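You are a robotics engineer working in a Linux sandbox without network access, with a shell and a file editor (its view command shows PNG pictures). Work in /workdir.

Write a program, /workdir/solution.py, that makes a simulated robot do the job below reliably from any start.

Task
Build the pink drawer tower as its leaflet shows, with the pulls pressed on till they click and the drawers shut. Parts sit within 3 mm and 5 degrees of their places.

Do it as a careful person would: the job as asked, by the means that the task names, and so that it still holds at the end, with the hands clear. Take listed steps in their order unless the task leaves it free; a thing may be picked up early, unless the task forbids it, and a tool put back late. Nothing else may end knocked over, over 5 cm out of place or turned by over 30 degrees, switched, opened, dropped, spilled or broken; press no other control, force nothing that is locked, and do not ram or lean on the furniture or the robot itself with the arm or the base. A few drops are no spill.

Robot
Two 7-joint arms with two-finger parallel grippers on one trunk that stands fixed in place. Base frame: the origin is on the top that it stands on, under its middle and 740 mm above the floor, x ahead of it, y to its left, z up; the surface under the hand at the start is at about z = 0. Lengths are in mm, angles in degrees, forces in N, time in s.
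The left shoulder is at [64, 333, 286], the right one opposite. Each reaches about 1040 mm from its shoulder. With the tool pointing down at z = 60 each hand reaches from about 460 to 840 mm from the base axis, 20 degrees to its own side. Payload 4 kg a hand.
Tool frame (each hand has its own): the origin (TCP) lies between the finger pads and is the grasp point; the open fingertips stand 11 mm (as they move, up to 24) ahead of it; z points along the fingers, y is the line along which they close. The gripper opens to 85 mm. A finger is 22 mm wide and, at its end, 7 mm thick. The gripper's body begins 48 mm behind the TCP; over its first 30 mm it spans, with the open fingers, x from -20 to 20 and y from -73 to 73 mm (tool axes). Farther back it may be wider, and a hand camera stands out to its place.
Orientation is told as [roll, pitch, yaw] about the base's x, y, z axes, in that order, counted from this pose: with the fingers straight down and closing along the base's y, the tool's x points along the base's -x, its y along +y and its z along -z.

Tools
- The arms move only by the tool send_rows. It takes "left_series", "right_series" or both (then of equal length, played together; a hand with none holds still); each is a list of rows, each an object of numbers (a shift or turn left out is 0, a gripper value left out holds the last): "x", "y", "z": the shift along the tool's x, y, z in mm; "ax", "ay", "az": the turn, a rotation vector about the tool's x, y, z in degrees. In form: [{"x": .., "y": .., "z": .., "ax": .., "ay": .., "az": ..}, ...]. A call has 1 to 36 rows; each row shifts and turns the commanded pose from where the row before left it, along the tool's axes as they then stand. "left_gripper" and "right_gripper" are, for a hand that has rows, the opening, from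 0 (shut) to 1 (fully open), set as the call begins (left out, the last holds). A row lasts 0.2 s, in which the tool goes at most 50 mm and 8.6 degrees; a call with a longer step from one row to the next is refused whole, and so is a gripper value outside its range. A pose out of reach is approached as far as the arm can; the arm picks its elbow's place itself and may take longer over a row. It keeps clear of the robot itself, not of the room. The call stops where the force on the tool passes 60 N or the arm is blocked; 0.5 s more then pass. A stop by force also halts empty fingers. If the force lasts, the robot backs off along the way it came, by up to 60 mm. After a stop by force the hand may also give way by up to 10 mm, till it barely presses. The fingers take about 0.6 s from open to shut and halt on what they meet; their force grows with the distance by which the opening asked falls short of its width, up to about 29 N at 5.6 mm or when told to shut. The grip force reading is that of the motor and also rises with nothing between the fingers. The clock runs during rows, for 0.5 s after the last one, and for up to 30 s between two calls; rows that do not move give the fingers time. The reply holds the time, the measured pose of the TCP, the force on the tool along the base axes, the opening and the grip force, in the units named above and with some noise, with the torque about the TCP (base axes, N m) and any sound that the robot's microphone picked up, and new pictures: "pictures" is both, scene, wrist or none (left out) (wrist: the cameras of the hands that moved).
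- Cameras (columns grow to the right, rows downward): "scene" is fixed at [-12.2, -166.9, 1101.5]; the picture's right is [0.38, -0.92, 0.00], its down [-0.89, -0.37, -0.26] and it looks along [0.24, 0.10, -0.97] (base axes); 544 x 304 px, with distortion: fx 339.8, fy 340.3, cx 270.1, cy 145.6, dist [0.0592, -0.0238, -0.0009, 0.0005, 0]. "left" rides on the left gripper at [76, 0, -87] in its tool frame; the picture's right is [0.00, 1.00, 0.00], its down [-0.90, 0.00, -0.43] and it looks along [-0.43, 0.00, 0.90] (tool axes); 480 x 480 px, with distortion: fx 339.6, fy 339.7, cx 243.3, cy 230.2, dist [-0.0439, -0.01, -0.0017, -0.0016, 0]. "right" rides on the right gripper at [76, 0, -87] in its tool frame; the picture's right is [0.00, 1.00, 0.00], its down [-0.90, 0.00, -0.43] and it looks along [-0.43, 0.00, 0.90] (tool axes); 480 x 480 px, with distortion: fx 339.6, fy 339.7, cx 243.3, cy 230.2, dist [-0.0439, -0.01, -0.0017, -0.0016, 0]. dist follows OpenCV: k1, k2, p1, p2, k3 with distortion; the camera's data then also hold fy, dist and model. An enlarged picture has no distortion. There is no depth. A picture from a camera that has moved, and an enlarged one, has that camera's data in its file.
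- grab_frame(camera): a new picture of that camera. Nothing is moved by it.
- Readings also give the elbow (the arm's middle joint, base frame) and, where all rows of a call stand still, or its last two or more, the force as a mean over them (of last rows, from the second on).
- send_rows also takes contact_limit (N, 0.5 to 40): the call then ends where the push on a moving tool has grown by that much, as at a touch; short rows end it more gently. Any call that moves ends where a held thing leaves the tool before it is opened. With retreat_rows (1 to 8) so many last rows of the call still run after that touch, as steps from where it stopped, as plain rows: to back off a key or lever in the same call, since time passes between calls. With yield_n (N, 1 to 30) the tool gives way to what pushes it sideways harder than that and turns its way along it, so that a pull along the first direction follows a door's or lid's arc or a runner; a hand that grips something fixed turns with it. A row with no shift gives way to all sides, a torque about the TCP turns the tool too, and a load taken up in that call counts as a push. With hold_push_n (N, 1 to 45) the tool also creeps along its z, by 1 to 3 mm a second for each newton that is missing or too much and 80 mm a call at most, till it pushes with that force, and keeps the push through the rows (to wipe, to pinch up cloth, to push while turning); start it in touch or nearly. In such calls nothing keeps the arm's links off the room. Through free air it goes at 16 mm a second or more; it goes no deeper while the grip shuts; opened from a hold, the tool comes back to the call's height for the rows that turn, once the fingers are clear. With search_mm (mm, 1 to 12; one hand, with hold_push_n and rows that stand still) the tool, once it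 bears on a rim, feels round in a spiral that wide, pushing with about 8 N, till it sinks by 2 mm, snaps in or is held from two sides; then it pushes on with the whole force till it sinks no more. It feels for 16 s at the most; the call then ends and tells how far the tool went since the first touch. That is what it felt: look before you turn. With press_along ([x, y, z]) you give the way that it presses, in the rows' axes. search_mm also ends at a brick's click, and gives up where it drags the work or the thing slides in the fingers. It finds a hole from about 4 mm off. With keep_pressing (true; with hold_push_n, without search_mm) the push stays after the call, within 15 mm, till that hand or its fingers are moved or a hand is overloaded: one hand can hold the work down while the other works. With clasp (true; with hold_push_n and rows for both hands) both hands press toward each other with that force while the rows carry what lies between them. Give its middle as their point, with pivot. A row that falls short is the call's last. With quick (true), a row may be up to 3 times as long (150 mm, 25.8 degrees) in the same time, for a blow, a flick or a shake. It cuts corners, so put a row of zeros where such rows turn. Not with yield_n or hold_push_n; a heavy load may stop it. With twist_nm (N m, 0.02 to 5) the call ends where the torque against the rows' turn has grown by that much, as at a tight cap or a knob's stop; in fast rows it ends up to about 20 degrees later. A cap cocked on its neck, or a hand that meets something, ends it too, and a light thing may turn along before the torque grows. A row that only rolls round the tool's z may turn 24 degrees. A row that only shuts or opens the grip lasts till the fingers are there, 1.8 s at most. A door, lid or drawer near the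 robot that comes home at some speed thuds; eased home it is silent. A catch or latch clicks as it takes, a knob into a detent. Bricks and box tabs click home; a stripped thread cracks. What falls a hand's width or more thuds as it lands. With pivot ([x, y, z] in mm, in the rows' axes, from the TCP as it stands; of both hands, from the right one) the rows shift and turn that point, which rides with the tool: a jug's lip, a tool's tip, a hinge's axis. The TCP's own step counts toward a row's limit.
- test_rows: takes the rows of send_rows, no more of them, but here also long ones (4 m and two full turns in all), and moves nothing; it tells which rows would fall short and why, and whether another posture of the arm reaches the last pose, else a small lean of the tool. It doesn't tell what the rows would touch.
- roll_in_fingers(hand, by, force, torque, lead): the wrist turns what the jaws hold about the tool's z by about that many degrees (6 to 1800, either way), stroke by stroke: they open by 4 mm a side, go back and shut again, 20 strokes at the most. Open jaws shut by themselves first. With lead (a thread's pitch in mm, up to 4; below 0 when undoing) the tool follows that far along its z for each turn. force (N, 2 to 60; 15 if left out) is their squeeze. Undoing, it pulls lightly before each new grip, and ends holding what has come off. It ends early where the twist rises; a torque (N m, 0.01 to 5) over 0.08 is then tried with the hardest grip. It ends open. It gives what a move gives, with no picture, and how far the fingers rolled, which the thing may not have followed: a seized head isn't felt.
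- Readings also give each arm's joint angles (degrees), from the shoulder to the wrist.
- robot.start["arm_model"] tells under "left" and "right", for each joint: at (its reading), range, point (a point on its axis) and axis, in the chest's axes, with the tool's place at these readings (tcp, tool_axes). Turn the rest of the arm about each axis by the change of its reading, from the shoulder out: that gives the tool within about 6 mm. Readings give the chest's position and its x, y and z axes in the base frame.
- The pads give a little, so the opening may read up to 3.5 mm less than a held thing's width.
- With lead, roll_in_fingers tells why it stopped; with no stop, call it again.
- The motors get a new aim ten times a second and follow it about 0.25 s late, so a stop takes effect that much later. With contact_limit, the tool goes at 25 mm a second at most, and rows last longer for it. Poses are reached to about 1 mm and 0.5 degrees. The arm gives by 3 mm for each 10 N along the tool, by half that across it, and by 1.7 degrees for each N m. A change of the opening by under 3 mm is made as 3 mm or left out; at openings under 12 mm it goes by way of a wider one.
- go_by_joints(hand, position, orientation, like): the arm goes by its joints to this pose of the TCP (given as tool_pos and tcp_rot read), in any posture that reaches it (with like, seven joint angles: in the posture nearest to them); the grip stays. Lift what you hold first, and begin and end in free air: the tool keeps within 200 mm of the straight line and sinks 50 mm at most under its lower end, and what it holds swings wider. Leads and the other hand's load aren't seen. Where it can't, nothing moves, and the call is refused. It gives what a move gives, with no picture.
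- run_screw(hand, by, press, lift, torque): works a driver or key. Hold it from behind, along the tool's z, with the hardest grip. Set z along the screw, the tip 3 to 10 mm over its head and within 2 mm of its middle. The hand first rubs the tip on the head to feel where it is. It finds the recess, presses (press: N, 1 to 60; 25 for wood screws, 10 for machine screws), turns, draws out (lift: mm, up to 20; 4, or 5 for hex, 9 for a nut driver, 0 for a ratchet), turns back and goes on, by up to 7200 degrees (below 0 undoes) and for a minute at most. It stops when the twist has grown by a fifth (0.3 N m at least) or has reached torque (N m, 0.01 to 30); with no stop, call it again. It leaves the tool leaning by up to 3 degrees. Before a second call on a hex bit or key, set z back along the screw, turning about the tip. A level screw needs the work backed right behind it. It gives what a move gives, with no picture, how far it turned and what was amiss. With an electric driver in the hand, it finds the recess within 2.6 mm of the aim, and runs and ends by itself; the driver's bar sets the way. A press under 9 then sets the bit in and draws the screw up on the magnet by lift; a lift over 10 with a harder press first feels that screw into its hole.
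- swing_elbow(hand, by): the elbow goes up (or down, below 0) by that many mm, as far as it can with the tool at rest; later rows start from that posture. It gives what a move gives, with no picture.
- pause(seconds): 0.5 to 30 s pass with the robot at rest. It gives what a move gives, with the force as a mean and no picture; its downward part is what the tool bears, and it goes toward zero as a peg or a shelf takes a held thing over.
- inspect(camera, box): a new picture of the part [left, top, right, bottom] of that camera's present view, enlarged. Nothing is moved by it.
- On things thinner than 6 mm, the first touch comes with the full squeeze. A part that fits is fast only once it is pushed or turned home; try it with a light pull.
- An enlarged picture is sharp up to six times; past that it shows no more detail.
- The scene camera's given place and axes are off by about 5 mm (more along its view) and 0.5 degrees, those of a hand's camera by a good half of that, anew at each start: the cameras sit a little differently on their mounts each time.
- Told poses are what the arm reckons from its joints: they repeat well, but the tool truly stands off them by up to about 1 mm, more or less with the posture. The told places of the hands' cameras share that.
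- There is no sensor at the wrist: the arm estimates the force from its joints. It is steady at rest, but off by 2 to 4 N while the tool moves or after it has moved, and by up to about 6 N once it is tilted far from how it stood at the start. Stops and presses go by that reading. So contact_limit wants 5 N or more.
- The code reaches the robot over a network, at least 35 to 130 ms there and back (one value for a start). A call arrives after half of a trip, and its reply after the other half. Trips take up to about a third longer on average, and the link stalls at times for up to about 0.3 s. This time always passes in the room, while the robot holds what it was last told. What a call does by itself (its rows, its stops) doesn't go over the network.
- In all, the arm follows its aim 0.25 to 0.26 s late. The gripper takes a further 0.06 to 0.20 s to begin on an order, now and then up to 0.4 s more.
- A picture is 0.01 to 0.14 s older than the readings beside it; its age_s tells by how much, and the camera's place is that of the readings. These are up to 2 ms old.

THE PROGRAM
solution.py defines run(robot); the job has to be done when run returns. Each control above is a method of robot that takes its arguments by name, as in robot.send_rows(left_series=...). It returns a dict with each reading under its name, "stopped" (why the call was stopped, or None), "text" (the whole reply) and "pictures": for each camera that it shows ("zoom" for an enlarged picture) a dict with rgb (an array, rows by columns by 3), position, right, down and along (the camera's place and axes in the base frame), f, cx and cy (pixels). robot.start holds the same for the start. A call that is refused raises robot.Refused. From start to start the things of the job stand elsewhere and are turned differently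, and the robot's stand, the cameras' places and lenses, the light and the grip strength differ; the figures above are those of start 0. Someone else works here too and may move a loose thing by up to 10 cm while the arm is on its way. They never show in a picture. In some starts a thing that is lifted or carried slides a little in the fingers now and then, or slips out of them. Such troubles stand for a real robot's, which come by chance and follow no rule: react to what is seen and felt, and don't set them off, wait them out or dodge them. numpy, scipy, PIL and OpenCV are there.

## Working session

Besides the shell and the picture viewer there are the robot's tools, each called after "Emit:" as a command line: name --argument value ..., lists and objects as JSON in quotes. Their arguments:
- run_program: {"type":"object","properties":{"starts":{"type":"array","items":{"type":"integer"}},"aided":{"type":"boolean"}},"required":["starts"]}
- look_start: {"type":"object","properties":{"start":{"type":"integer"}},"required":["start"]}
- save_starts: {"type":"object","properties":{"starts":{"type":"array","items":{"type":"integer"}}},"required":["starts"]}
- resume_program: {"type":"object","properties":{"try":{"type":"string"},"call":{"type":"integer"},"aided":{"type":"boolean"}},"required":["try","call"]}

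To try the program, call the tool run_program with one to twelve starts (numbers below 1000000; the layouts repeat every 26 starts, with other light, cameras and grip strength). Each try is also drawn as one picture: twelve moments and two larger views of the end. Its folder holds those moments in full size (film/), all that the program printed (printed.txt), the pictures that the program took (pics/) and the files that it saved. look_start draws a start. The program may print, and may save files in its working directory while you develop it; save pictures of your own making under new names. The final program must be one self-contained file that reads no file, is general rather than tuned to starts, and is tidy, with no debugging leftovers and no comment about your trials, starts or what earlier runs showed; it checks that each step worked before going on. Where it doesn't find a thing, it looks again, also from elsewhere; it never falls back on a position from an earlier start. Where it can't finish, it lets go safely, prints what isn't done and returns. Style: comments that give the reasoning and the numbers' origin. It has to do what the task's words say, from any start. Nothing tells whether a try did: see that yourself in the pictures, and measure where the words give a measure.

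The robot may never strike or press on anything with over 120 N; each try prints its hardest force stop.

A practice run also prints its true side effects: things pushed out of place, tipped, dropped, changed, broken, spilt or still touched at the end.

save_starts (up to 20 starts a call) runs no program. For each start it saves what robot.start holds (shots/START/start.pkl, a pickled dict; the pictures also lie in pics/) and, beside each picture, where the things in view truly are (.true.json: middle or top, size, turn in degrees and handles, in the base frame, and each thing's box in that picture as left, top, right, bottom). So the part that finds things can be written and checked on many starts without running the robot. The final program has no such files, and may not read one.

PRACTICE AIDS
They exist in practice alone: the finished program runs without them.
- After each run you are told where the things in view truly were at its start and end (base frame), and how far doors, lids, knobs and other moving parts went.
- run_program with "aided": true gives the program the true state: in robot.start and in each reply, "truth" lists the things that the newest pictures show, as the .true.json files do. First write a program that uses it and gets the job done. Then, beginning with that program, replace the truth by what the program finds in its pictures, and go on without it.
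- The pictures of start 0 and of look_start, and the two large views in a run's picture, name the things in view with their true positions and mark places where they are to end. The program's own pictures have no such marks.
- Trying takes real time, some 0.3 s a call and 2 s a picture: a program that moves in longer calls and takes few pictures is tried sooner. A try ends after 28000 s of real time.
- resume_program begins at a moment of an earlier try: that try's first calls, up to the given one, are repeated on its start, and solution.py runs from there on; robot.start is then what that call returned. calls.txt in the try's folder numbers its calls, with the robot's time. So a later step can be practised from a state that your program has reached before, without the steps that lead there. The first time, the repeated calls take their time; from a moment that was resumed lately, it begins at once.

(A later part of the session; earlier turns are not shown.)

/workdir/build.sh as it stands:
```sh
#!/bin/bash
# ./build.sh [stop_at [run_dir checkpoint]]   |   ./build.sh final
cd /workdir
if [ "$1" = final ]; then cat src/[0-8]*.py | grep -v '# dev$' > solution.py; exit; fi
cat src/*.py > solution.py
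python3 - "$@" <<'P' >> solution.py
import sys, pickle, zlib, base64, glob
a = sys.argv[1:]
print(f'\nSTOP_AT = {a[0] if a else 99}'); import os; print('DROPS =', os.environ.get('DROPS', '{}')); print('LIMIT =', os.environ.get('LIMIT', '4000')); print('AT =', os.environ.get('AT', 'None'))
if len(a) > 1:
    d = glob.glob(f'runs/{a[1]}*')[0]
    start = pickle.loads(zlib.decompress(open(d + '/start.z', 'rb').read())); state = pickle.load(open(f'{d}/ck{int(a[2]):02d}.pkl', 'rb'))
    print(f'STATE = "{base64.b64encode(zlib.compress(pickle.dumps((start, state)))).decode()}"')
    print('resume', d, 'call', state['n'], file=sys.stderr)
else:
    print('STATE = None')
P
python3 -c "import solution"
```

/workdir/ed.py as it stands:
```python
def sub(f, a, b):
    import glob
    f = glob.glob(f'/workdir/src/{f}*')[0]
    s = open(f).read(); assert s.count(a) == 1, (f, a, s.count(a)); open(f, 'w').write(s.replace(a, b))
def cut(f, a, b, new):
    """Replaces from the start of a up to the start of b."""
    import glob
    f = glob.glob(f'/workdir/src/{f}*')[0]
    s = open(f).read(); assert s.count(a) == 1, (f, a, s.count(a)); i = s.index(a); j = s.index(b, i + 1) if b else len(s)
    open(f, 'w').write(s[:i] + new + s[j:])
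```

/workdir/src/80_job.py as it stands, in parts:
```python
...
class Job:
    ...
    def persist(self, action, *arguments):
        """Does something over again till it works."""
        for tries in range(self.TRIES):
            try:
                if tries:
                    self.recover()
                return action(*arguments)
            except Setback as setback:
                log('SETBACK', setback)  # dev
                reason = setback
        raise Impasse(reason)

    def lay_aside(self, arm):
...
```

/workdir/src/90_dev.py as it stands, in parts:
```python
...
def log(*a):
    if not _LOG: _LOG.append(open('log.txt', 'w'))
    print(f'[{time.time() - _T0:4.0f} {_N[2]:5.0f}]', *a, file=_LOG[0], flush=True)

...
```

View /workdir/runs/042_start216/film.png

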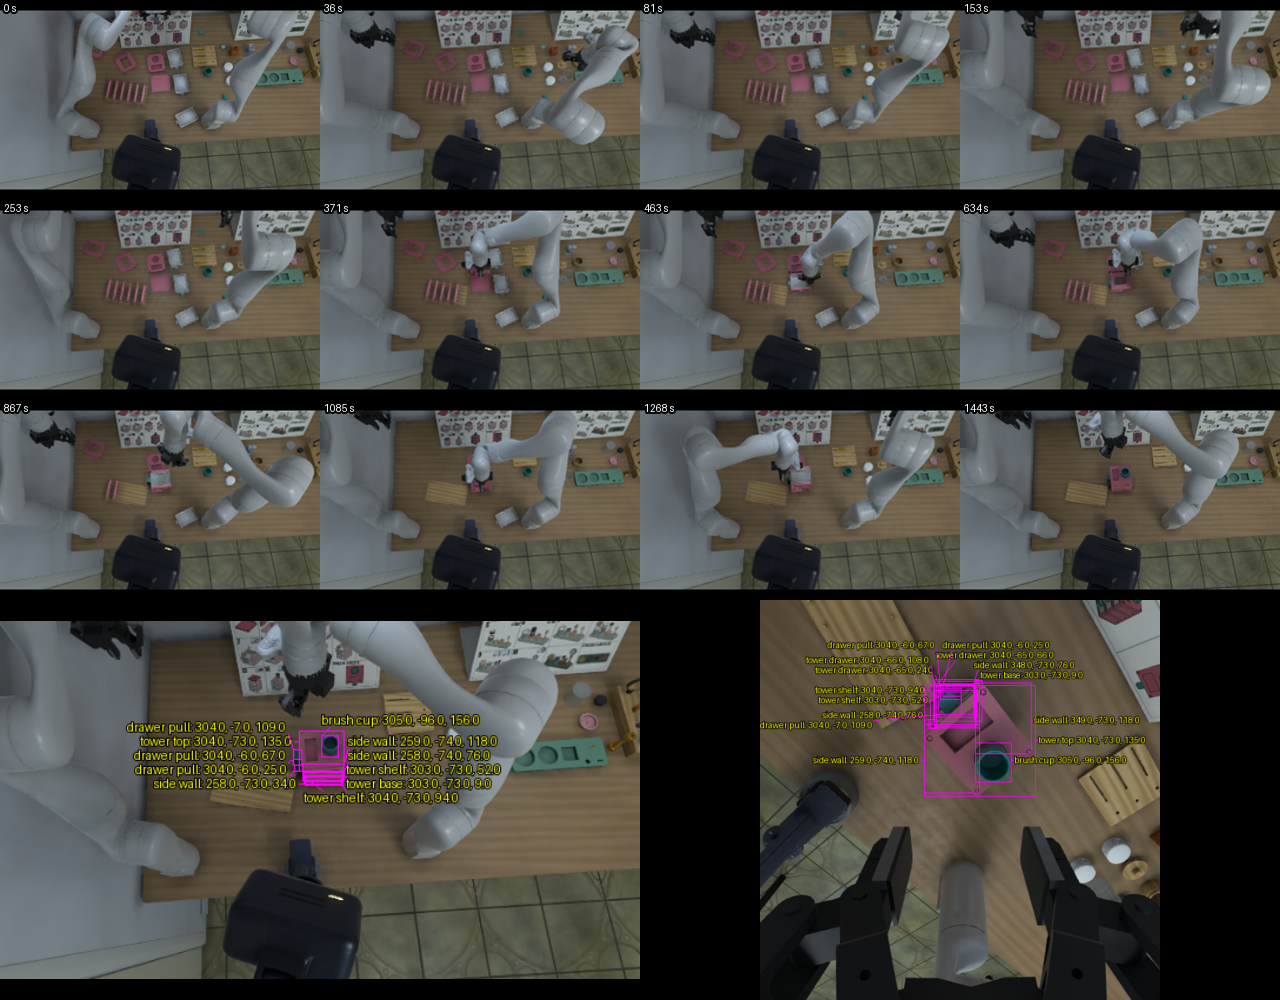

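```bash
cd /workdir && cat > e3.py <<'EOF'
from ed import *
sub('80', """                log('SETBACK', setback)  # dev
                reason = setback
""", """                log('SETBACK', setback)  # dev
                print(f'Setback: {setback}.')
                reason = setback
""")
EOF
PYTHONPATH=/workdir python3 e3.py && ./build.sh && python3 -c "import solution"; grep -n "def log(" -A8 src/90_dev.py
```

```text
10:def log(*a):
11-    if not _LOG: _LOG.append(open('log.txt', 'w'))
12-    print(f'[{time.time() - _T0:4.0f} {_N[2]:5.0f}]', *a, file=_LOG[0], flush=True)
13-
14-def log_call(rig, name, arguments):
15-    _N[0] += 1; r = rig.reply; _N[2] = r.get('t', 0)
16-    if len(_N) == 3: _N.append(_N[2])
17-    if _N[2] - _N[3] > LIMIT: log('NOTE time limit'); raise SystemExit
18-    hand = arguments.get('hand') or ('left' if 'left_series' in arguments else 'right')
```

Emit:
run_program --starts '[220,221,222,223,224,225]'

```text
start 220: the program ran to its end; ended at 1481 s after 715 calls; force stops 0; side effects: none; picture: runs/043_start220/film.png
truly, at the start (base frame, mm): tower base middle [250.0, -64.0, 9.0], turned 84.0 degrees; side wall middle [229.0, 89.0, 33.0], turned -89.0 degrees; side wall middle [228.0, 129.0, 33.0], turned -89.0 degrees; tower drawer middle [295.0, -181.0, 15.0], turned -97.0 degrees; drawer divider middle [392.0, -330.0, 17.0], turned -84.0 degrees; tower shelf middle [428.0, 145.0, 9.0], turned 117.0 degrees; side wall middle [227.0, 169.0, 33.0], turned -89.0 degrees; side wall middle [226.0, 209.0, 33.0], turned -89.0 degrees; tower drawer middle [210.0, -316.0, 15.0], turned -96.0 degrees; drawer divider middle [435.0, -326.0, 17.0], turned -84.0 degrees; tower shelf middle [391.0, 349.0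, 9.0], turned 86.0 degrees; side wall middle [225.0, 249.0, 33.0], turned -89.0 degrees; side wall middle [224.0, 289.0, 33.0], turned -89.0 degrees; tower drawer middle [450.0, -203.0, 15.0], turned 69.0 degrees; drawer divider middle [479.0, -321.0, 17.0], turned -84.0 degrees; tower top middle [413.0, -54.0, 8.0], turned -93.0 degrees
truly, at the end (base frame, mm): tower base middle [250.0, -64.0, 9.0], turned 84.0 degrees; side wall middle [245.0, -109.0, 34.0], turned 84.0 degrees; side wall middle [254.0, -19.0, 34.0], turned -96.0 degrees; tower drawer middle [257.0, -65.0, 24.0], turned 84.0 degrees; tower shelf middle [250.0, -64.0, 52.0], turned 84.0 degrees; side wall middle [245.0, -109.0, 76.0], turned -96.0 degrees; side wall middle [254.0, -19.0, 76.0], turned -96.0 degrees; tower drawer middle [257.0, -65.0, 108.0], turned 85.0 degrees; tower shelf middle [250.0, -64.0, 94.0], turned 84.0 degrees; side wall middle [246.0, -109.0, 118.0], turned 84.0 degrees; side wall middle [254.0, -19.0, 118.0], turned -96.0 degrees; tower drawer middle [257.0, -65.0, 66.0], turned 85.0 degrees; tower top middle [250.0, -64.0, 135.0], turned 84.0 degrees; brush cup middle [228.0, -62.0, 156.0], turned 33.0 degrees; drawer pull middle [316.0, -71.0, 67.0], turned 84.0 degrees; drawer pull middle [317.0, -71.0, 25.0], turned 84.0 degrees

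start 221: the program ran to its end; ended at 1473 s after 751 calls; force stops 0; side effects: none; picture: runs/043_start221/film.png
truly, at the start (base frame, mm): tower base middle [291.0, -50.0, 9.0], turned -95.0 degrees; side wall middle [199.0, 46.0, 33.0], turned -94.0 degrees; side wall middle [202.0, 86.0, 33.0], turned -94.0 degrees; tower drawer middle [123.0, -81.0, 15.0], turned -103.0 degrees; drawer divider middle [400.0, -317.0, 17.0], turned -87.0 degrees; tower shelf middle [383.0, 88.0, 9.0], turned -81.0 degrees; side wall middle [204.0, 126.0, 33.0], turned -94.0 degrees; side wall middle [207.0, 166.0, 33.0], turned -94.0 degrees; tower drawer middle [159.0, -217.0, 15.0], turned -93.0 degrees; drawer divider middle [444.0, -315.0, 17.0], turned -87.0 degrees; tower shelf middle [537.0, 255.0, 9.0], turned 8.0 degrees; side wall middle [209.0, 206.0, 33.0], turned -94.0 degrees; side wall middle [211.0, 246.0, 33.0], turned -94.0 degrees; tower drawer middle [468.0, -189.0, 15.0], turned -96.0 degrees; drawer divider middle [488.0, -313.0, 17.0], turned -87.0 degrees; tower top middle [461.0, -69.0, 8.0], turned -84.0 degrees
truly, at the end (base frame, mm): tower base middle [294.0, -51.0, 9.0], turned -95.0 degrees; side wall middle [291.0, -95.0, 34.0], turned 85.0 degrees; tower shelf middle [295.0, -50.0, 52.0], turned -95.0 degrees; side wall middle [291.0, -95.0, 76.0], turned 85.0 degrees; tower drawer middle [287.0, -50.0, 66.0], turned -94.0 degrees; tower shelf middle [295.0, -51.0, 94.0], turned -95.0 degrees; side wall middle [299.0, -6.0, 118.0], turned 85.0 degrees; side wall middle [291.0, -95.0, 118.0], turned 85.0 degrees; tower drawer middle [288.0, -51.0, 108.0], turned -95.0 degrees; tower top middle [295.0, -51.0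, 135.0], turned -95.0 degrees; brush cup middle [317.0, -53.0, 156.0], turned -127.0 degrees; drawer pull middle [229.0, -46.0, 109.0], turned -95.0 degrees; slotted board middle [446.0, -341.0, 6.0], turned -87.0 degrees

start 222: the program ran to its end; ended at 1488 s after 717 calls; force stops 0; side effects: none; picture: runs/043_start222/film.png
truly, at the start (base frame, mm): tower base middle [333.0, -55.0, 9.0], turned -156.0 degrees; side wall middle [284.0, 90.0, 33.0], turned -94.0 degrees; side wall middle [287.0, 130.0, 33.0], turned -94.0 degrees; tower drawer middle [148.0, -152.0, 15.0], turned -33.0 degrees; drawer divider middle [411.0, -324.0, 17.0], turned -90.0 degrees; tower shelf middle [444.0, 114.0, 9.0], turned 158.0 degrees; side wall middle [289.0, 170.0, 33.0], turned -94.0 degrees; side wall middle [292.0, 210.0, 33.0], turned -94.0 degrees; tower drawer middle [232.0, -311.0, 15.0], turned 69.0 degrees; drawer divider middle [455.0, -324.0, 17.0], turned -90.0 degrees; tower shelf middle [458.0, 309.0, 9.0], turned 50.0 degrees; side wall middle [295.0, 250.0, 33.0], turned -94.0 degrees; side wall middle [297.0, 290.0, 33.0], turned -94.0 degrees; tower drawer middle [386.0, -206.0, 15.0], turned -89.0 degrees; drawer divider middle [499.0, -324.0, 17.0], turned -90.0 degrees; tower top middle [480.0, -52.0, 8.0], turned -90.0 degrees
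truly, at the end (base frame, mm): tower base middle [335.0, -56.0, 9.0], turned -156.0 degrees; side wall middle [376.0, -38.0, 34.0], turned 24.0 degrees; side wall middle [294.0, -74.0, 34.0], turned 24.0 degrees; tower shelf middle [335.0, -56.0, 52.0], turned -156.0 degrees; side wall middle [376.0, -38.0, 76.0], turned 24.0 degrees; side wall middle [294.0, -74.0, 76.0], turned 24.0 degrees; tower drawer middle [333.0, -50.0, 108.0], turned -156.0 degrees; tower shelf middle [335.0, -56.0, 94.0], turned -156.0 degrees; side wall middle [376.0, -37.0, 118.0], turned 24.0 degrees; side wall middle [293.0, -74.0, 118.0], turned 24.0 degrees; tower drawer middle [333.0, -50.0, 66.0], turned -156.0 degrees; tower top middle [335.0, -55.0, 135.0], turned -156.0 degrees; brush cup middle [344.0, -76.0, 156.0], turned 39.0 degrees; drawer pull middle [309.0, 5.0, 109.0], turned -157.0 degrees; drawer pull middle [309.0, 5.0, 25.0], turned -155.0 degrees; drawer pull middle [309.0, 5.0, 67.0], turned -156.0 degrees

start 223: the program ran to its end; ended at 2077 s after 958 calls; force stops 0; side effects: none; picture: runs/043_start223/film.png
truly, at the start (base frame, mm): tower base middle [346.0, 5.0, 9.0], turned -90.0 degrees; side wall middle [287.0, 140.0, 33.0], turned -80.0 degrees; side wall middle [279.0, 179.0, 33.0], turned -80.0 degrees; tower drawer middle [184.0, -95.0, 15.0], turned 150.0 degrees; drawer divider middle [411.0, -274.0, 17.0], turned -90.0 degrees; tower shelf middle [447.0, 169.0, 9.0], turned -87.0 degrees; side wall middle [272.0, 219.0, 33.0], turned -80.0 degrees; side wall middle [265.0, 258.0, 33.0], turned -80.0 degrees; tower drawer middle [243.0, -250.0, 15.0], turned -92.0 degrees; drawer divider middle [455.0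, -274.0, 17.0], turned -90.0 degrees; tower shelf middle [547.0, 314.0, 9.0], turned 168.0 degrees; side wall middle [258.0, 297.0, 33.0], turned -80.0 degrees; side wall middle [251.0, 337.0, 33.0], turned -80.0 degrees; tower drawer middle [435.0, -150.0, 15.0], turned 2.0 degrees; drawer divider middle [499.0, -274.0, 17.0], turned -90.0 degrees; tower top middle [480.0, -2.0, 8.0], turned -90.0 degrees
truly, at the end (base frame, mm): tower base middle [348.0, 4.0, 9.0], turned -89.0 degrees; side wall middle [348.0, 49.0, 34.0], turned 91.0 degrees; side wall middle [349.0, -41.0, 34.0], turned 91.0 degrees; tower drawer middle [341.0, 5.0, 24.0], turned -89.0 degrees; tower shelf middle [349.0, 4.0, 52.0], turned -89.0 degrees; side wall middle [348.0, 49.0, 76.0], turned 91.0 degrees; side wall middle [349.0, -41.0, 76.0], turned 91.0 degrees; tower drawer middle [342.0, 4.0, 108.0], turned -89.0 degrees; tower shelf middle [349.0, 4.0, 94.0], turned -89.0 degrees; side wall middle [348.0, 49.0, 118.0], turned 91.0 degrees; side wall middle [349.0, -41.0, 118.0], turned 90.0 degrees; tower drawer middle [341.0, 4.0, 66.0], turned -90.0 degrees; tower top middle [349.0, 4.0, 135.0], turned -89.0 degrees; brush cup middle [371.0, 3.0, 156.0], turned 23.0 degrees; drawer pull middle [282.0, 4.0, 25.0], turned -90.0 degrees; drawer pull middle [282.0, 3.0, 67.0], turned -88.0 degrees
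Setback: the pull slipped out of the fingers.
Setback: the shelf slipped out of the fingers.
Setback: the top slipped out of the fingers.
Setback: the top has landed too high, and no longer lies in the fingers as it did.
Setback: the top does not go in.
Setback: the cup slipped out of the fingers.

start 224: the program ran to its end; ended at 1532 s after 762 calls; force stops 0; side effects: none; picture: runs/043_start224/film.png
truly, at the start (base frame, mm): tower base middle [296.0, -38.0, 9.0], turned -70.0 degrees; side wall middle [319.0, 93.0, 33.0], turned -85.0 degrees; side wall middle [315.0, 133.0, 33.0], turned -85.0 degrees; tower drawer middle [225.0, -190.0, 15.0], turned -117.0 degrees; drawer divider middle [402.0, -334.0, 17.0], turned -88.0 degrees; tower shelf middle [460.0, 94.0, 9.0], turned -95.0 degrees; side wall middle [311.0, 173.0, 33.0], turned -85.0 degrees; side wall middle [308.0, 213.0, 33.0], turned -85.0 degrees; tower drawer middle [205.0, -315.0, 15.0], turned -84.0 degrees; drawer divider middle [446.0, -332.0, 17.0], turned -88.0 degrees; tower shelf middle [522.0, 310.0, 9.0], turned -21.0 degrees; side wall middle [304.0, 252.0, 33.0], turned -85.0 degrees; side wall middle [301.0, 292.0, 33.0], turned -85.0 degrees; tower drawer middle [444.0, -211.0, 15.0], turned -99.0 degrees; drawer divider middle [490.0, -331.0, 17.0], turned -88.0 degrees; tower top middle [452.0, -82.0, 8.0], turned 88.0 degrees
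truly, at the end (base frame, mm): tower base middle [298.0, -38.0, 9.0], turned -70.0 degrees; side wall middle [283.0, 5.0, 34.0], turned 110.0 degrees; side wall middle [313.0, -80.0, 34.0], turned 110.0 degrees; tower drawer middle [291.0, -41.0, 24.0], turned -71.0 degrees; tower shelf middle [299.0, -38.0, 52.0], turned -70.0 degrees; side wall middle [283.0, 5.0, 76.0], turned 110.0 degrees; side wall middle [314.0, -80.0, 76.0], turned 110.0 degrees; tower drawer middle [292.0, -39.0, 66.0], turned -70.0 degrees; drawer divider middle [297.0, -37.0, 68.0], turned 110.0 degrees; tower shelf middle [299.0, -38.0, 94.0], turned -70.0 degrees; side wall middle [283.0, 5.0, 118.0], turned 110.0 degrees; side wall middle [314.0, -80.0, 118.0], turned 110.0 degrees; tower drawer middle [292.0, -40.0, 108.0], turned -71.0 degrees; tower top middle [298.0, -38.0, 135.0], turned -70.0 degrees; brush cup middle [319.0, -29.0, 156.0], turned -82.0 degrees; drawer pull middle [236.0, -60.0, 109.0], turned -71.0 degrees

start 225: the program ran to its end; ended at 1441 s after 700 calls; force stops 0; side effects: none; picture: runs/043_start225/film.png
truly, at the start (base frame, mm): tower base middle [207.0, -31.0, 9.0], turned 45.0 degrees; side wall middle [230.0, 119.0, 33.0], turned -91.0 degrees; tower drawer middle [155.0, -184.0, 15.0], turned -103.0 degrees; drawer divider middle [363.0, -325.0, 17.0], turned -91.0 degrees; tower shelf middle [391.0, 130.0, 9.0], turned -100.0 degrees; side wall middle [231.0, 159.0, 33.0], turned -91.0 degrees; side wall middle [231.0, 199.0, 33.0], turned -91.0 degrees; tower drawer middle [233.0, -295.0, 15.0], turned -88.0 degrees; drawer divider middle [407.0, -325.0, 17.0], turned -91.0 degrees; tower shelf middle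 [461.0, 293.0, 9.0], turned 24.0 degrees; side wall middle [232.0, 239.0, 33.0], turned -91.0 degrees; side wall middle [233.0, 279.0, 33.0], turned -91.0 degrees; tower drawer middle [375.0, -213.0, 15.0], turned -81.0 degrees; drawer divider middle [451.0, -326.0, 17.0], turned -91.0 degrees; tower top middle [385.0, -89.0, 8.0], turned -89.0 degrees; brush cup middle [398.0, -465.0, 24.0], turned -91.0 degrees
truly, at the end (base frame, mm): tower base middle [207.0, -30.0, 9.0], turned 46.0 degrees; side wall middle [175.0, -62.0, 34.0], turned -134.0 degrees; side wall middle [238.0, 3.0, 34.0], turned -134.0 degrees; tower drawer middle [212.0, -34.0, 24.0], turned 45.0 degrees; tower shelf middle [206.0, -29.0, 52.0], turned 46.0 degrees; side wall middle [175.0, -61.0, 76.0], turned -134.0 degrees; side wall middle [238.0, 3.0, 76.0], turned -135.0 degrees; tower drawer middle [210.0, -34.0, 108.0], turned 46.0 degrees; tower shelf middle [206.0, -29.0, 94.0], turned 46.0 degrees; side wall middle [175.0, -62.0, 118.0], turned -134.0 degrees; side wall middle [238.0, 3.0, 118.0], turned -134.0 degrees; tower drawer middle [212.0, -33.0, 66.0], turned 45.0 degrees; tower top middle [206.0, -30.0, 135.0], turned 46.0 degrees; brush cup middle [190.0, -14.0, 156.0], turned -52.0 degrees; drawer pull middle [254.0, -75.0, 67.0], turned 45.0 degrees; drawer pull middle [255.0, -76.0, 25.0], turned 45.0 degrees
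```

```bash
cd /workdir; W=1200 ./ov 043; for d in runs/043*; do echo $d snaps $(grep -c "heard: snap" $d/log.txt); done
```

```text
== 043_start220 [1304  1481] NOTE done
19: cup L w42 c0.04 se.46 se.58 an.58 NOTE any 156 158 [-0. 0. 1. -1.04] 0.0 ha.57 to.72 v-1 ha.44 to.50 ch.47 ok
== 043_start221 [1324  1472] NOTE done
11: drawer 1 is out by 0.52 tilt -0.0 divider R w3.0 c0.03 se.70 ha.47 to.63 ho.43 v24 ha.44 re.61 NOTE realign [ 0.5 -0.2 -0.4 -0. -0. 0.2] 0.61 362 v-1 ha.62 to.61 ho.62 ch.71 ok to.62 ch.62 ok to.58 ch.54 ok
== 043_start222 [1359  1488] NOTE done
== 043_start223 [1820  2077] NOTE done
3: drawer L w2.8 c0.1 se.73 ha.47 to.67 TM[-1.9,-0.8,-1.2,0.2] v33 ha.49 re.60 NOTE realign [-1. 0.1 0. -0. -0. -0. ] 0.6 371 v-0 ha.54 to.69 ch.68 ok
6: drawer 0 is out by 0.38 tilt -0.0 shelf L w26.5 c0.24 se.62 ha.64 to.58 TM[-0.6,-1.6,-0.2,0.2] v15 ha.59 re.63 NOTE realign [ 0.1 0.1 0. 0. 0. -0.1] 0.63 125 v1 ha.60 ch.63 ok
9: drawer L w2.8 c0.15 se.72 ha.51 to.65 TM[-2.1,0.1,-0.3,0.4] v33 ha.57 SLID[1,0,-2,0,-3,0] re.59 NOTE realign [-1.2 -0.3 0. 0. -0. -0.1] 0.59 269 v2 ha.59 to.67 ch.73 ok
10: pull R w26.0 c1.97 se.61 !stopped in row 24 (right hand): the held thing left the tool; the comm! "heard: thud" <the pull slipped out of the fingers> NOTE stray 0.68 0.0 [327. -72. 8. 20. 39. 129.] se.65 an.65 NOTE any 74 75 [-0.06 0.52 0.85 7.17] 0.0 pull R w26.0 c1.74 se.59 ha.65 to.70 TM[2.9,1.1,0.4,-0.3] ho.64 v6 ha.60 "heard: snap" pressed [ -0.3 1.1 -10. ] snap to.64 ho.62 ch.73 ok
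12: drawer 1 is out by 0.65 tilt -0.0 shelf L w26.5 c0.24 se.65 !stopped in row 13 (left hand): the held thing left the tool; the comma! <the shelf slipped out of the fingers> NOTE stray 0.61 0.0 [425. 56. 55. -72. 13. -17.] se.49 an.49 NOTE any 186 189 [ 0. -0.96 0.29 49.09] 0.0 to.60 TM[0.2,-1.2,-1.9,0.6] ch.58 ok to.61 ch.67 CK[2.3,-0.6,0.5,-0.3,-3.9,0.1] shelf L w26.5 c4.15 se.61 ha.64 to.57 TM[-1.8,1.7,0.9,-0.1] v1 ha.63 ch.67 ok
18: drawer 2 is out by 0.13 tilt -0.0 top L w18.4 c0.49 se.68 !stopped in row 4 (left hand): the held thing left the tool; the comman! <the top slipped out of the fingers> NOTE stray 0.4 0.0 [461. 27. 68. -46. -1. -12.] se.29(f151) an.36(f152) NOTE any 54 133 [-0.2 0. 0.98 6.61] 0.0 se.40 an.23(f154) NOTE any 181 -3 [ 0.18 0.95 0.26 173.23] 0.0 NOTE stray 0.34 0.0 [468. 22. 10. 2. 12. -7.] NOTE stray 0.42 0.0 [469. 34. 2. 6. 2. 172.] se.39(f155) an.54 NOTE any 156 342 [ 0.01 -0.17 0.99 9.77] 0.0 to.63 TM[1.8,0.6,0.3,0.6] ch.65 ok to.65 ch.69 ok top L w18.4 c5.09 se.67 ha.32(f162) SLID[7,0,6,0,3,0] to.67 TM[-3.6,-0.2,-2.3,-0.1] v7 ha.35(f164) SLID[-3,1,2,0,7,0] <the top has landed too high, and no longer lies in t> to.64 ch.69 ok to.68 TM[-0.9,-1.8,0.4,-0.0] ch.67 ok ha.38(f169) SLID[-3,1,1,0,8,-1] to.58 v14 ha.38(f171) re.61 NOTE realign [-1. -0.4 -1. -0. -0.1 0.3] 0.61 465 v15 ha.37(f173) re.59 NOTE realign [-0. 0.4 -0.1 0. -0. 0.1] 0.59 460 v15 ha.39(f175) re.61 NOTE realign [ 0. 0. 0.1 0. -0. 0.1] 0.61 463 v15 ha.40 re.63 NOTE realign [ 0.2 0. -0.1 0. -0. -0.1] 0.63 454 v15 ha.42 re.63 NOTE realign [-0.2 -0.1 0.1 0. 0. 0. ] 0.63 458 v15 ha.40 re.64 NOTE realign [-0.2 0.1 -0.1 0.
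19: cup L w42 c0.32 se.54 !stopped in row 4 (left hand): the held thing left the tool; the comman! <the cup slipped out of the fingers> NOTE stray 0.52 0.0 [ 319. -352. 0. -1. 1. 44.] se.56 an.57 NOTE any 142 143 [ 0. 0. 1. -0.61] 0.0 cup R w42 c0.28 se.54 ha.49 to.73 TM[3.8,1.6,1.9,-0.4] v-0 ha.46 to.70 ch.48 ok
== 043_start224 [1357  1532] NOTE done
== 043_start225 [1276  1441] NOTE done
5: drawer 0 is out by 0.15 tilt 0.0 divider R w3.0 c0.19 se.75 ha.56 to.72 ho.56 v-0 ha.64 to.72 ho.69 ch.69 ok to.62 ch.55 ok to.55 ch.00(f043) CK[-3.0,-3.0,0.0,-0.0,0.0,0.0] to.71 ch.72 ok
11: drawer 1 is out by -0.23 tilt 0.0 divider R w3.0 c0.04 se.74 ha.60 to.71 ho.60 v1 ha.67 to.69 ho.69 ch.73 ok to.55 ch.54 ok to.51 ch.00(f088) CK[-3.0,-3.0,0.0,-0.0,0.0,0.0] to.69 ch.69 ok
17: drawer 2 is out by 0.17 tilt 0.0 divider R w3.0 c0.03 se.77 ha.63 to.69 ho.56 v0 ha.67 to.69 ho.66 ch.69 ok to.61 ch.61 ok to.60 ch.00(f137) CK[-3.0,-3.0,0.0,0.0,0.0,-0.0] to.71 ch.71 ok
runs/043_start220 snaps 3
runs/043_start221 snaps 3
runs/043_start222 snaps 3
runs/043_start223 snaps 3
runs/043_start224 snaps 3
runs/043_start225 snaps 3
```

```bash
cd /workdir && W=4000 ./sm 043_start223 18 18 | cut -c1150-; R=runs/043_start223; ls $R/f15[1-9]* $R/f16[0-9]* $R/f18* $R/f19* | xargs -n1 basename | tr '\n' ' '
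```

```text
 458 v15 ha.40 re.64 NOTE realign [-0.2 0.1 -0.1 0. -0. -0. ] 0.64 454 <the top does not go in> to.63 ch.70 ok to.68 ch.69 ok ha.60 SLID[2,-1,-3,-2,0,-2] to.49 TM[-1.7,2.0,0.6,-0.2] v-0 ha.65 ch.64 ok
f151_see_top0.jpg f151_see_top1.jpg f152_any_top0.jpg f152_any_top1.jpg f153_see_top0.jpg f153_see_top1.jpg f154_any_top0.jpg f155_see_top0.jpg f155_see_top1.jpg f156_any_top0.jpg f156_any_top1.jpg f157_tower0.jpg f158_check_wall0.jpg f159_tower0.jpg f160_check_wall0.jpg f161_see_top0.jpg f162_hand_top0.jpg f163_tower0.jpg f164_hand_top0.jpg f165_tower0.jpg f166_check_wall0.jpg f167_tower0.jpg f168_check_wall0.jpg f169_hand_top0.jpg f180_realign0.jpg f181_hand_top0.jpg f182_realign0.jpg f183_tower0.jpg f184_check_wall0.jpg f185_tower0.jpg f186_check_wall0.jpg f187_hand_top0.jpg f188_tower0.jpg f189_hand_top0.jpg f190_check_top0.jpg f191_see_cup0.jpg f192_see_cup0.jpg f192_see_cup1.jpg f193_any_cup0.jpg f193_any_cup1.jpg f194_see_cup0.jpg f195_hand_cup0.jpg f196_tower0.jpg f197_hand_cup0.jpg f198_tower0.jpg f199_check_cup0.jpg 
```

```bash
cd /workdir && ls && cat build.sh && wc -l solution.py src/*
```

```text
build.sh
data.py
dev.py
e1.py
e2.py
e3.py
e4.py
e5.py
e6.py
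e7.py
e8.py
ed.py
explib.py
f001_tower0.jpg
lg
log.txt
mont.py
ov
pics
pk.py
runs
shots
sm
solution.py
src
st.py
start0
t1.py
t10.py
t11.py
t12.py
t13.py
t14.py
t15.py
t16.py
t17.py
t18.py
t19.py
t2.py
t20.py
t21.py
t22.py
t23.py
t24.py
t25.py
t26.py
t27.py
t28.py
t29.py
t3.py
t30.py
t31.py
t32.py
t33.py
t34.py
t35.py
t36.py
t37.py
t38.py
t39.py
t4.py
t40.py
t41.py
t42.py
t43.py
t44.py
t45.py
t46.py
t47.py
t48.py
t5.py
t50.py
t51.py
t52.py
t52b.py
t53.py
t54.py
t55.py
t6.py
t7.py
t8.py
t9.py
tmp
#!/bin/bash
# ./build.sh [stop_at [run_dir checkpoint]]   |   ./build.sh final
cd /workdir
if [ "$1" = final ]; then cat src/[0-8]*.py | grep -v '# dev$' > solution.py; exit; fi
cat src/*.py > solution.py
python3 - "$@" <<'P' >> solution.py
import sys, pickle, zlib, base64, glob
a = sys.argv[1:]
print(f'\nSTOP_AT = {a[0] if a else 99}'); import os; print('DROPS =', os.environ.get('DROPS', '{}')); print('LIMIT =', os.environ.get('LIMIT', '4000')); print('AT =', os.environ.get('AT', 'None'))
if len(a) > 1:
    d = glob.glob(f'runs/{a[1]}*')[0]
    start = pickle.loads(zlib.decompress(open(d + '/start.z', 'rb').read())); state = pickle.load(open(f'{d}/ck{int(a[2]):02d}.pkl', 'rb'))
    print(f'STATE = "{base64.b64encode(zlib.compress(pickle.dumps((start, state)))).decode()}"')
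    print('resume', d, 'call', state['n'], file=sys.stderr)
else:
    print('STATE = None')
P
python3 -c "import solution"
  3002 solution.py
    22 src/00_head.py
    94 src/10_frames.py
   233 src/20_shapes.py
   380 src/30_vision.py
   331 src/40_robot.py
   223 src/45_find.py
   192 src/50_world.py
   132 src/52_hunt.py
   210 src/55_grips.py
   190 src/60_travel.py
   128 src/65_survey.py
   326 src/66_track.py
   157 src/70_hands.py
   254 src/80_job.py
   124 src/90_dev.py
  5998 total
```

```bash
cd /workdir && ./build.sh final && python3 -c "import solution" && grep -n "# dev\|log(" solution.py | head; wc -l solution.py; md5sum solution.py; cp solution.py tmp/final_a.py; sed -n 1,30p solution.py
```

```text
354:WOOD = np.array([0.18, -0.27], np.float32)  # the table's log(red / green) and log(blue / green) in neutral light
438:        return np.log(cv2.GaussianBlur(self.rgb.astype(np.float32), (0, 0), 0.8) + 6)
1672:                    cost = 0.01 * abs(offset) - bonus - np.log(min(share, 1))
1683:                yield frame @ tip @ shift(z=-tip_ahead(2 * half_y)), 2 * half_y, 3 + 0.5 * np.log(200 / area)
1990:                total = cost + 3 * abs(np.log(stretch)) + abs(q - arm.joints).max(1) / 500 + np.maximum(1 - room / 25, 0)
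2830 solution.py
28d4371177d1f79af8517218d5def836  solution.py
"""Builds the pink drawer tower as its leaflet shows: on the base three storeys, each of two walls, a drawer with its pull
and its divider, and a shelf (the third gets the top instead), and then the cup in the top's well.

The parts' sizes are known, so each is found by fitting its edges to the pictures of the hands' cameras (`Fit`, `Scout`).
A grip is chosen that has room both where the part lies and where it goes; failing that, the part is laid down on the way
and taken anew (`plan_move`). The held part and its seat are measured from one place, the part is lowered till it touches,
and a last look tells whether it sits (`Watch`, `Hands`). What goes amiss raises a `Setback`; the `Job` then finds again
what has been dropped or moved and goes on from the first step that is still open.
"""
import contextlib
import copy
import dataclasses
import functools
import itertools
import operator

import cv2
import numpy as np
from scipy import ndimage, spatial
from scipy.spatial.transform import Rotation


# ------------------------------------------------------------------ frames
# Poses are 4 x 4 matrices in the base frame; lengths in mm, angles in degrees.

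X, Y, Z = np.eye(3)
DOWN = np.diag([-1.0, 1.0, -1.0, 1.0])  # the tool at roll = pitch = yaw = 0


def shift(x=0.0, y=0.0, z=0.0):
```

```bash
cd /workdir && cat src/80_job.py
```

```text
# ------------------------------------------------------------------ the job

# The leaflet's steps after the base.
STEPS = ['wall', 'wall', 'drawer', 'pull', 'divider', 'shelf'] * 2 + ['wall', 'wall', 'drawer', 'pull', 'divider', 'top', 'cup']


class Job:
    TRIES = 20

    def __init__(self, robot):
        self.rig = Rig(robot)
        self.world = World(self.rig)
        self.pilot = Pilot(self.world)
        self.scout = Scout(self.pilot)
        self.watch = Watch(self.scout)
        self.hands = Hands(self.watch)
        self.tried = [[] for _ in STEPS]  # the plans for each step, one entry for each go

    def seats(self, step):
        """The seat of a step's part, once for each way round in which it fits."""
        tower, kind = self.world.tower, STEPS[step]
        floor = 9 + 42 * (step // 6)  # the base is 9 mm thick, a wall 34 mm high and a shelf 8 mm thick
        host = [p for p in tower if p.kind == 'drawer'][-1] if kind in ('pull', 'divider') else tower[0]
        place, entry, turns = dict(
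            wall=(shift(PEG_X * (2 * (step % 2) - 1), 0, floor), 7, (0, 180)),
            drawer=(shift(0, -1, floor), 34, [0]),
            pull=(shift(0, -60, 14), 8.5, [0]),
            divider=(shift(0, 0, 4), 26, (0, 180)),
            shelf=(shift(0, 0, floor + 34), 15, [0]),
            top=(shift(0, 0, floor + 34), 15, [0]),
            cup=(shift(0, 22, floor - 3), 11, range(0, 360, 60)))[kind]
        return [Seat(place @ turn(Z, yaw), host, entry, step) for yaw in turns]

    @staticmethod
    def stops(spot, rests):
        return [Seat(flat(*spot, 0, yaw) @ rest) for rest in rests for yaw in range(0, 360, 60)]

    def ways(self, part, seats, shunned):
        """Plans for a part, or None, by ever more roundabout ways: straight to its seat, by way of a stop,
        with a poor grip and a stop at which it is set upright, or just into the open as it lies."""
        world, kind = self.world, part.kind
        yield plan_move(world, part, grips_of(kind), seats, (), shunned)
        spots = list(itertools.islice(world.free_spots(part), 3))
        for spot in spots[:2]:
            yield plan_move(world, part, grips_of(kind), seats, self.stops(spot, STOPS[kind]), shunned)
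        rests = STOPS[kind] + [lying(kind, turn(*way)) for way in HALFWAYS.get(kind, [])]
        if part.lies(ALL_RESTS):
            rests.append(as_it_lies(part))
        for spot in spots:
            yield plan_move(world, part, grips_of(kind, makeshift=True), seats, self.stops(spot, rests), shunned)
        grips = Grips.of(rough_grips(part)) if kind == 'pull' else grips_of(kind, makeshift=True)
        for spot in spots:
            yield plan_move(world, part, grips, self.stops(spot, [as_it_lies(part)]), (), shunned)

    def best_plan(self, parts, seats, shunned):
        """The cheapest plan for any of the parts, or None. Roundabout ways take long to plan, so a fair plan ends the search."""
        best, ways = None, [self.ways(part, seats, shunned) for part in parts]
        for effort in range(9):
            for plan in filter(None, (next(way, None) for way in ways)):
                best = plan if best is None or plan.cost < best.cost else best
                if best.cost < 2:
                    return best
            if best and (best.cost < 5 or effort):
                return best
        return None

    def choose(self, kind, seats, shunned):
        """A plan for one of the loose parts of a kind. One that has fallen may lie in the way, or against the tower,
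        so it goes first; those before the tower's front go next, to make room there."""
        world, base = self.world, self.world.tower[0]

        def at_tower(part):
            return np.all(abs(apply(inv(base.pose) @ part.pose, part.shape.hull)[:, :2]) < (56, 80), axis=1).any()

        parts = sorted((p for p in world.loose if p.kind == kind), key=lambda p: norm(p.middle - apply(base.pose, [0, -70, 0])))
        urgent = [p for p in parts if not p.lies(RESTS) or at_tower(p)]
        for cells, group in itertools.product(range(4), (urgent, [p for p in parts if p not in urgent])):
            with world.relief.shaved(group, cells):
                plan = self.best_plan(group, seats, shunned)
            if plan:
                return plan
        for part in parts:  # it may have been seen wrongly
            part.lost = not self.watch.study(part)
        raise Setback(f'no {kind} can be brought to its place')

    def recover(self):
        """Gets the hands into free air, finds again what is lost and looks the tower over."""
        world = self.world
        for arm in self.rig.arms:
            self.pilot.rise(arm)
        near = [arm for arm in self.rig.arms if norm((arm.aim - world.tower[0].pose)[:2, 3]) < 130]
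        if world.tower[0].lost:
            self.watch.refind_tower()
        self.find_lost()
        if near:
            self.watch.audit(near[0])

    def find_lost(self):
        for part in self.world.parts:
            if part.lost and not any(self.watch.refind(part) for _ in range(2)):
                raise Impasse(f'a {part.kind} is nowhere to be seen')

    def persist(self, action, *arguments):
        """Does something over again till it works."""
        for tries in range(self.TRIES):
            try:
                if tries:
                    self.recover()
                return action(*arguments)
            except Setback as setback:
                log('SETBACK', setback)  # dev
                print(f'Setback: {setback}.')
                reason = setback
        raise Impasse(reason)

    def lay_aside(self, arm):
        """Lays the held part down in a way in which it rests, or else as it is turned now."""
        world, part, grip = self.world, arm.held, inv(arm.grasp)
        part.pose = arm.pose @ arm.grasp
        spots = list(itertools.islice(world.free_spots(part), 4))
        for rests in (STOPS[part.kind], [as_it_lies(part)]):
            stops = [stop for spot in spots for stop in self.stops(spot, rests)]
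            tools = np.array([stop.goal @ grip for stop in stops]).reshape(-1, 4, 4)
            costs = reach_cost(world, arm, tools) + (lean_of(tools) / 35) ** 2
            for k in np.argsort(costs)[:12]:
                terrain = world.terrain(tools[k, :3, 3], 330, 1.0)
                wrist = terrain.headroom(tools[k], WRIST_POINTS, 8)
                fingers = terrain.headroom(tools[k], finger_points(arm.width), 4)
                if costs[k] < 5 and wrist > 6 and fingers > -4:
                    with contextlib.suppress(NoWay):
                        return self.hands.lay(arm, stops[k])
        raise Setback(f'there is no room to lay the {part.kind} down')

    def open_steps(self):
        return sorted(set(range(len(STEPS))) - {part.seat.step for part in self.world.tower[1:]})

    def install(self):
        """Builds in the part of the first step that is open. One that is still in the hand gets up to three goes at its seat."""
        hands, step = self.hands, self.open_steps()[0]
        tried, seats = self.tried[step], self.seats(step)
        plan = tried[-1] if tried else None
        if plan and plan.seat.host and plan.arm.held is plan.part and sum(p is plan for p in tried) < 3:
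            tried.append(plan)
        else:
            plan = None
            for arm in self.rig.arms:
                if arm.held:
                    self.lay_aside(arm)
        while not (plan and plan.seat.host):
            if len(tried) > 2 * self.TRIES or any(p.lost for p in self.world.parts):
                raise Setback(f'the {STEPS[step]} does not stay as it is laid down')
            plan = self.choose(STEPS[step], seats, tried)
            log('PLAN', plan.part.kind, np.round(plan.part.middle), plan.arm.name, 'width', plan.width, 'cost', round(plan.cost, 2), 'leans',  # dev
                round(lean_of(plan.part.pose @ plan.grip)), round(lean_of(plan.seat.goal @ plan.grip)), '' if plan.seat.host else f'STOP at {np.round(six_of(plan.seat.goal))}')  # dev
            tried.append(plan)
            hands.take(plan)
            mishap(self, plan)  # dev
            if plan.seat.host is None:
                hands.lay(plan.arm, plan.seat)
        hands.put(plan.arm, plan.seat, PECKS[:4 * sum(p is plan for p in tried) - 2])
        if plan.part.kind == 'pull' and 'snap' not in self.rig.heard:
            hands.press(plan.part, plan.seat)
        self.watch.check(plan.arm, plan.part, plan.seat)
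        self.world.tower[1:] = sorted(self.world.tower[1:] + [plan.part], key=lambda part: part.seat.step)
        if plan.part.kind == 'divider':  # the last look at this storey from above
            self.watch.audit(plan.arm)

    def shut(self, level, look):
        """Sees to it that a drawer is in as far as it goes. One that rides on the stop is first pushed off it from behind."""
        drawer, pull = ([p for p in self.world.tower if p.kind == kind][level] for kind in ('drawer', 'pull'))
        for _ in range(5):
            if look:
                self.watch.face(drawer)
            miss = drawer.seat.miss(drawer.pose)
            out, tilt = -miss[1], miss[3]
            log('    drawer', level, 'is out by', round(out, 2), 'tilt', round(tilt, 1))  # dev
            if tilt > 3:
                self.hands.push(drawer.pose @ flat(0, 54, 15, 180), 5)
            elif out > (2.3 if look else 1.5):  # from the front the measure is a millimetre less sure than from above
                try:
                    self.hands.push(pull.pose @ shift(0, pull.shape.bounds[0, 1], 5), out + 0.7)
                except NoWay:  # the tower's front may face the robot's mast; the task allows 3 mm
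                    if out < 3:
                        return
                    raise
            else:
                return
            look = True
        raise Setback('a drawer does not shut')

    def prepare(self):
        """Finds the kit. The base, on which all else depends, and the small pulls get a close look."""
        world = self.world
        self.scout.survey()
        hands = np.mean([arm.chain.shoulder * [0, 1, 0] + 400 * X for arm in self.rig.arms], axis=0)
        while self.scout.missing():  # the search for a lost part also finds one that has fallen over
            kind = self.scout.missing()[0]
            part = Part(kind, shift(*hands) @ RESTS[kind][0])
            part.lost = True
            world.parts.append(part)
            self.find_lost()
            world.relief.clear_under(part)
        world.tower = [p for p in world.parts if p.kind == 'base']
        for part in [p for p in world.parts if p.kind in ('base', 'pull')]:
            self.persist(self.watch.study, part)

    def build(self):
        """Follows the leaflet. A knock may take a wall off and so open a step again, but not without end."""
        for _ in range(2 * len(STEPS)):
            checkpoint(self)  # dev
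            if not self.open_steps():
                break
            step = self.open_steps()[0]
            if STEPS[step] in ('divider', 'shelf', 'top'):
                self.persist(self.shut, step // 6, False)
            self.persist(self.install)
        else:
            raise Impasse('the tower keeps coming apart')
        for level in (2, 1, 0):
            self.persist(self.shut, level, True)

    def undone(self):
        steps = self.open_steps() if self.world.tower else range(len(STEPS))
        return [f'{STEPS[step]} (step {step + 1})' for step in steps] + ['shutting the drawers']

    def retire(self):
        """Lays down what is still held, on the spot if nowhere else, and parks the hands high over the table."""
        regardless = contextlib.suppress(Setback, self.rig.robot.Refused)
        for arm in self.rig.arms:
            for _ in range(3):
                with regardless:
                    self.pilot.rise(arm)
                    if arm.held:
                        self.lay_aside(arm)
            with regardless:
                if arm.held:
                    arm.slide(-arm.aim[2, 3] * Z, 5, contact_limit=TOUCH)
                    self.hands.release(arm)
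        for arm in sorted(self.rig.arms, key=lambda arm: arm not in self.pilot.parked):
            with regardless:
                self.pilot.make_way(arm, [arm.aim])


def run(robot):
    job = Job(robot)
    try:
        job.prepare()
        job.build()
        print('The tower is built: all parts were seen in their seats, and the drawers are shut.')
    except Exception as trouble:  # whatever it is, the hands have to let go and get clear
        print(f'Given up, for {trouble}. Not done: {", ".join(job.undone())}.')
    job.retire()
```

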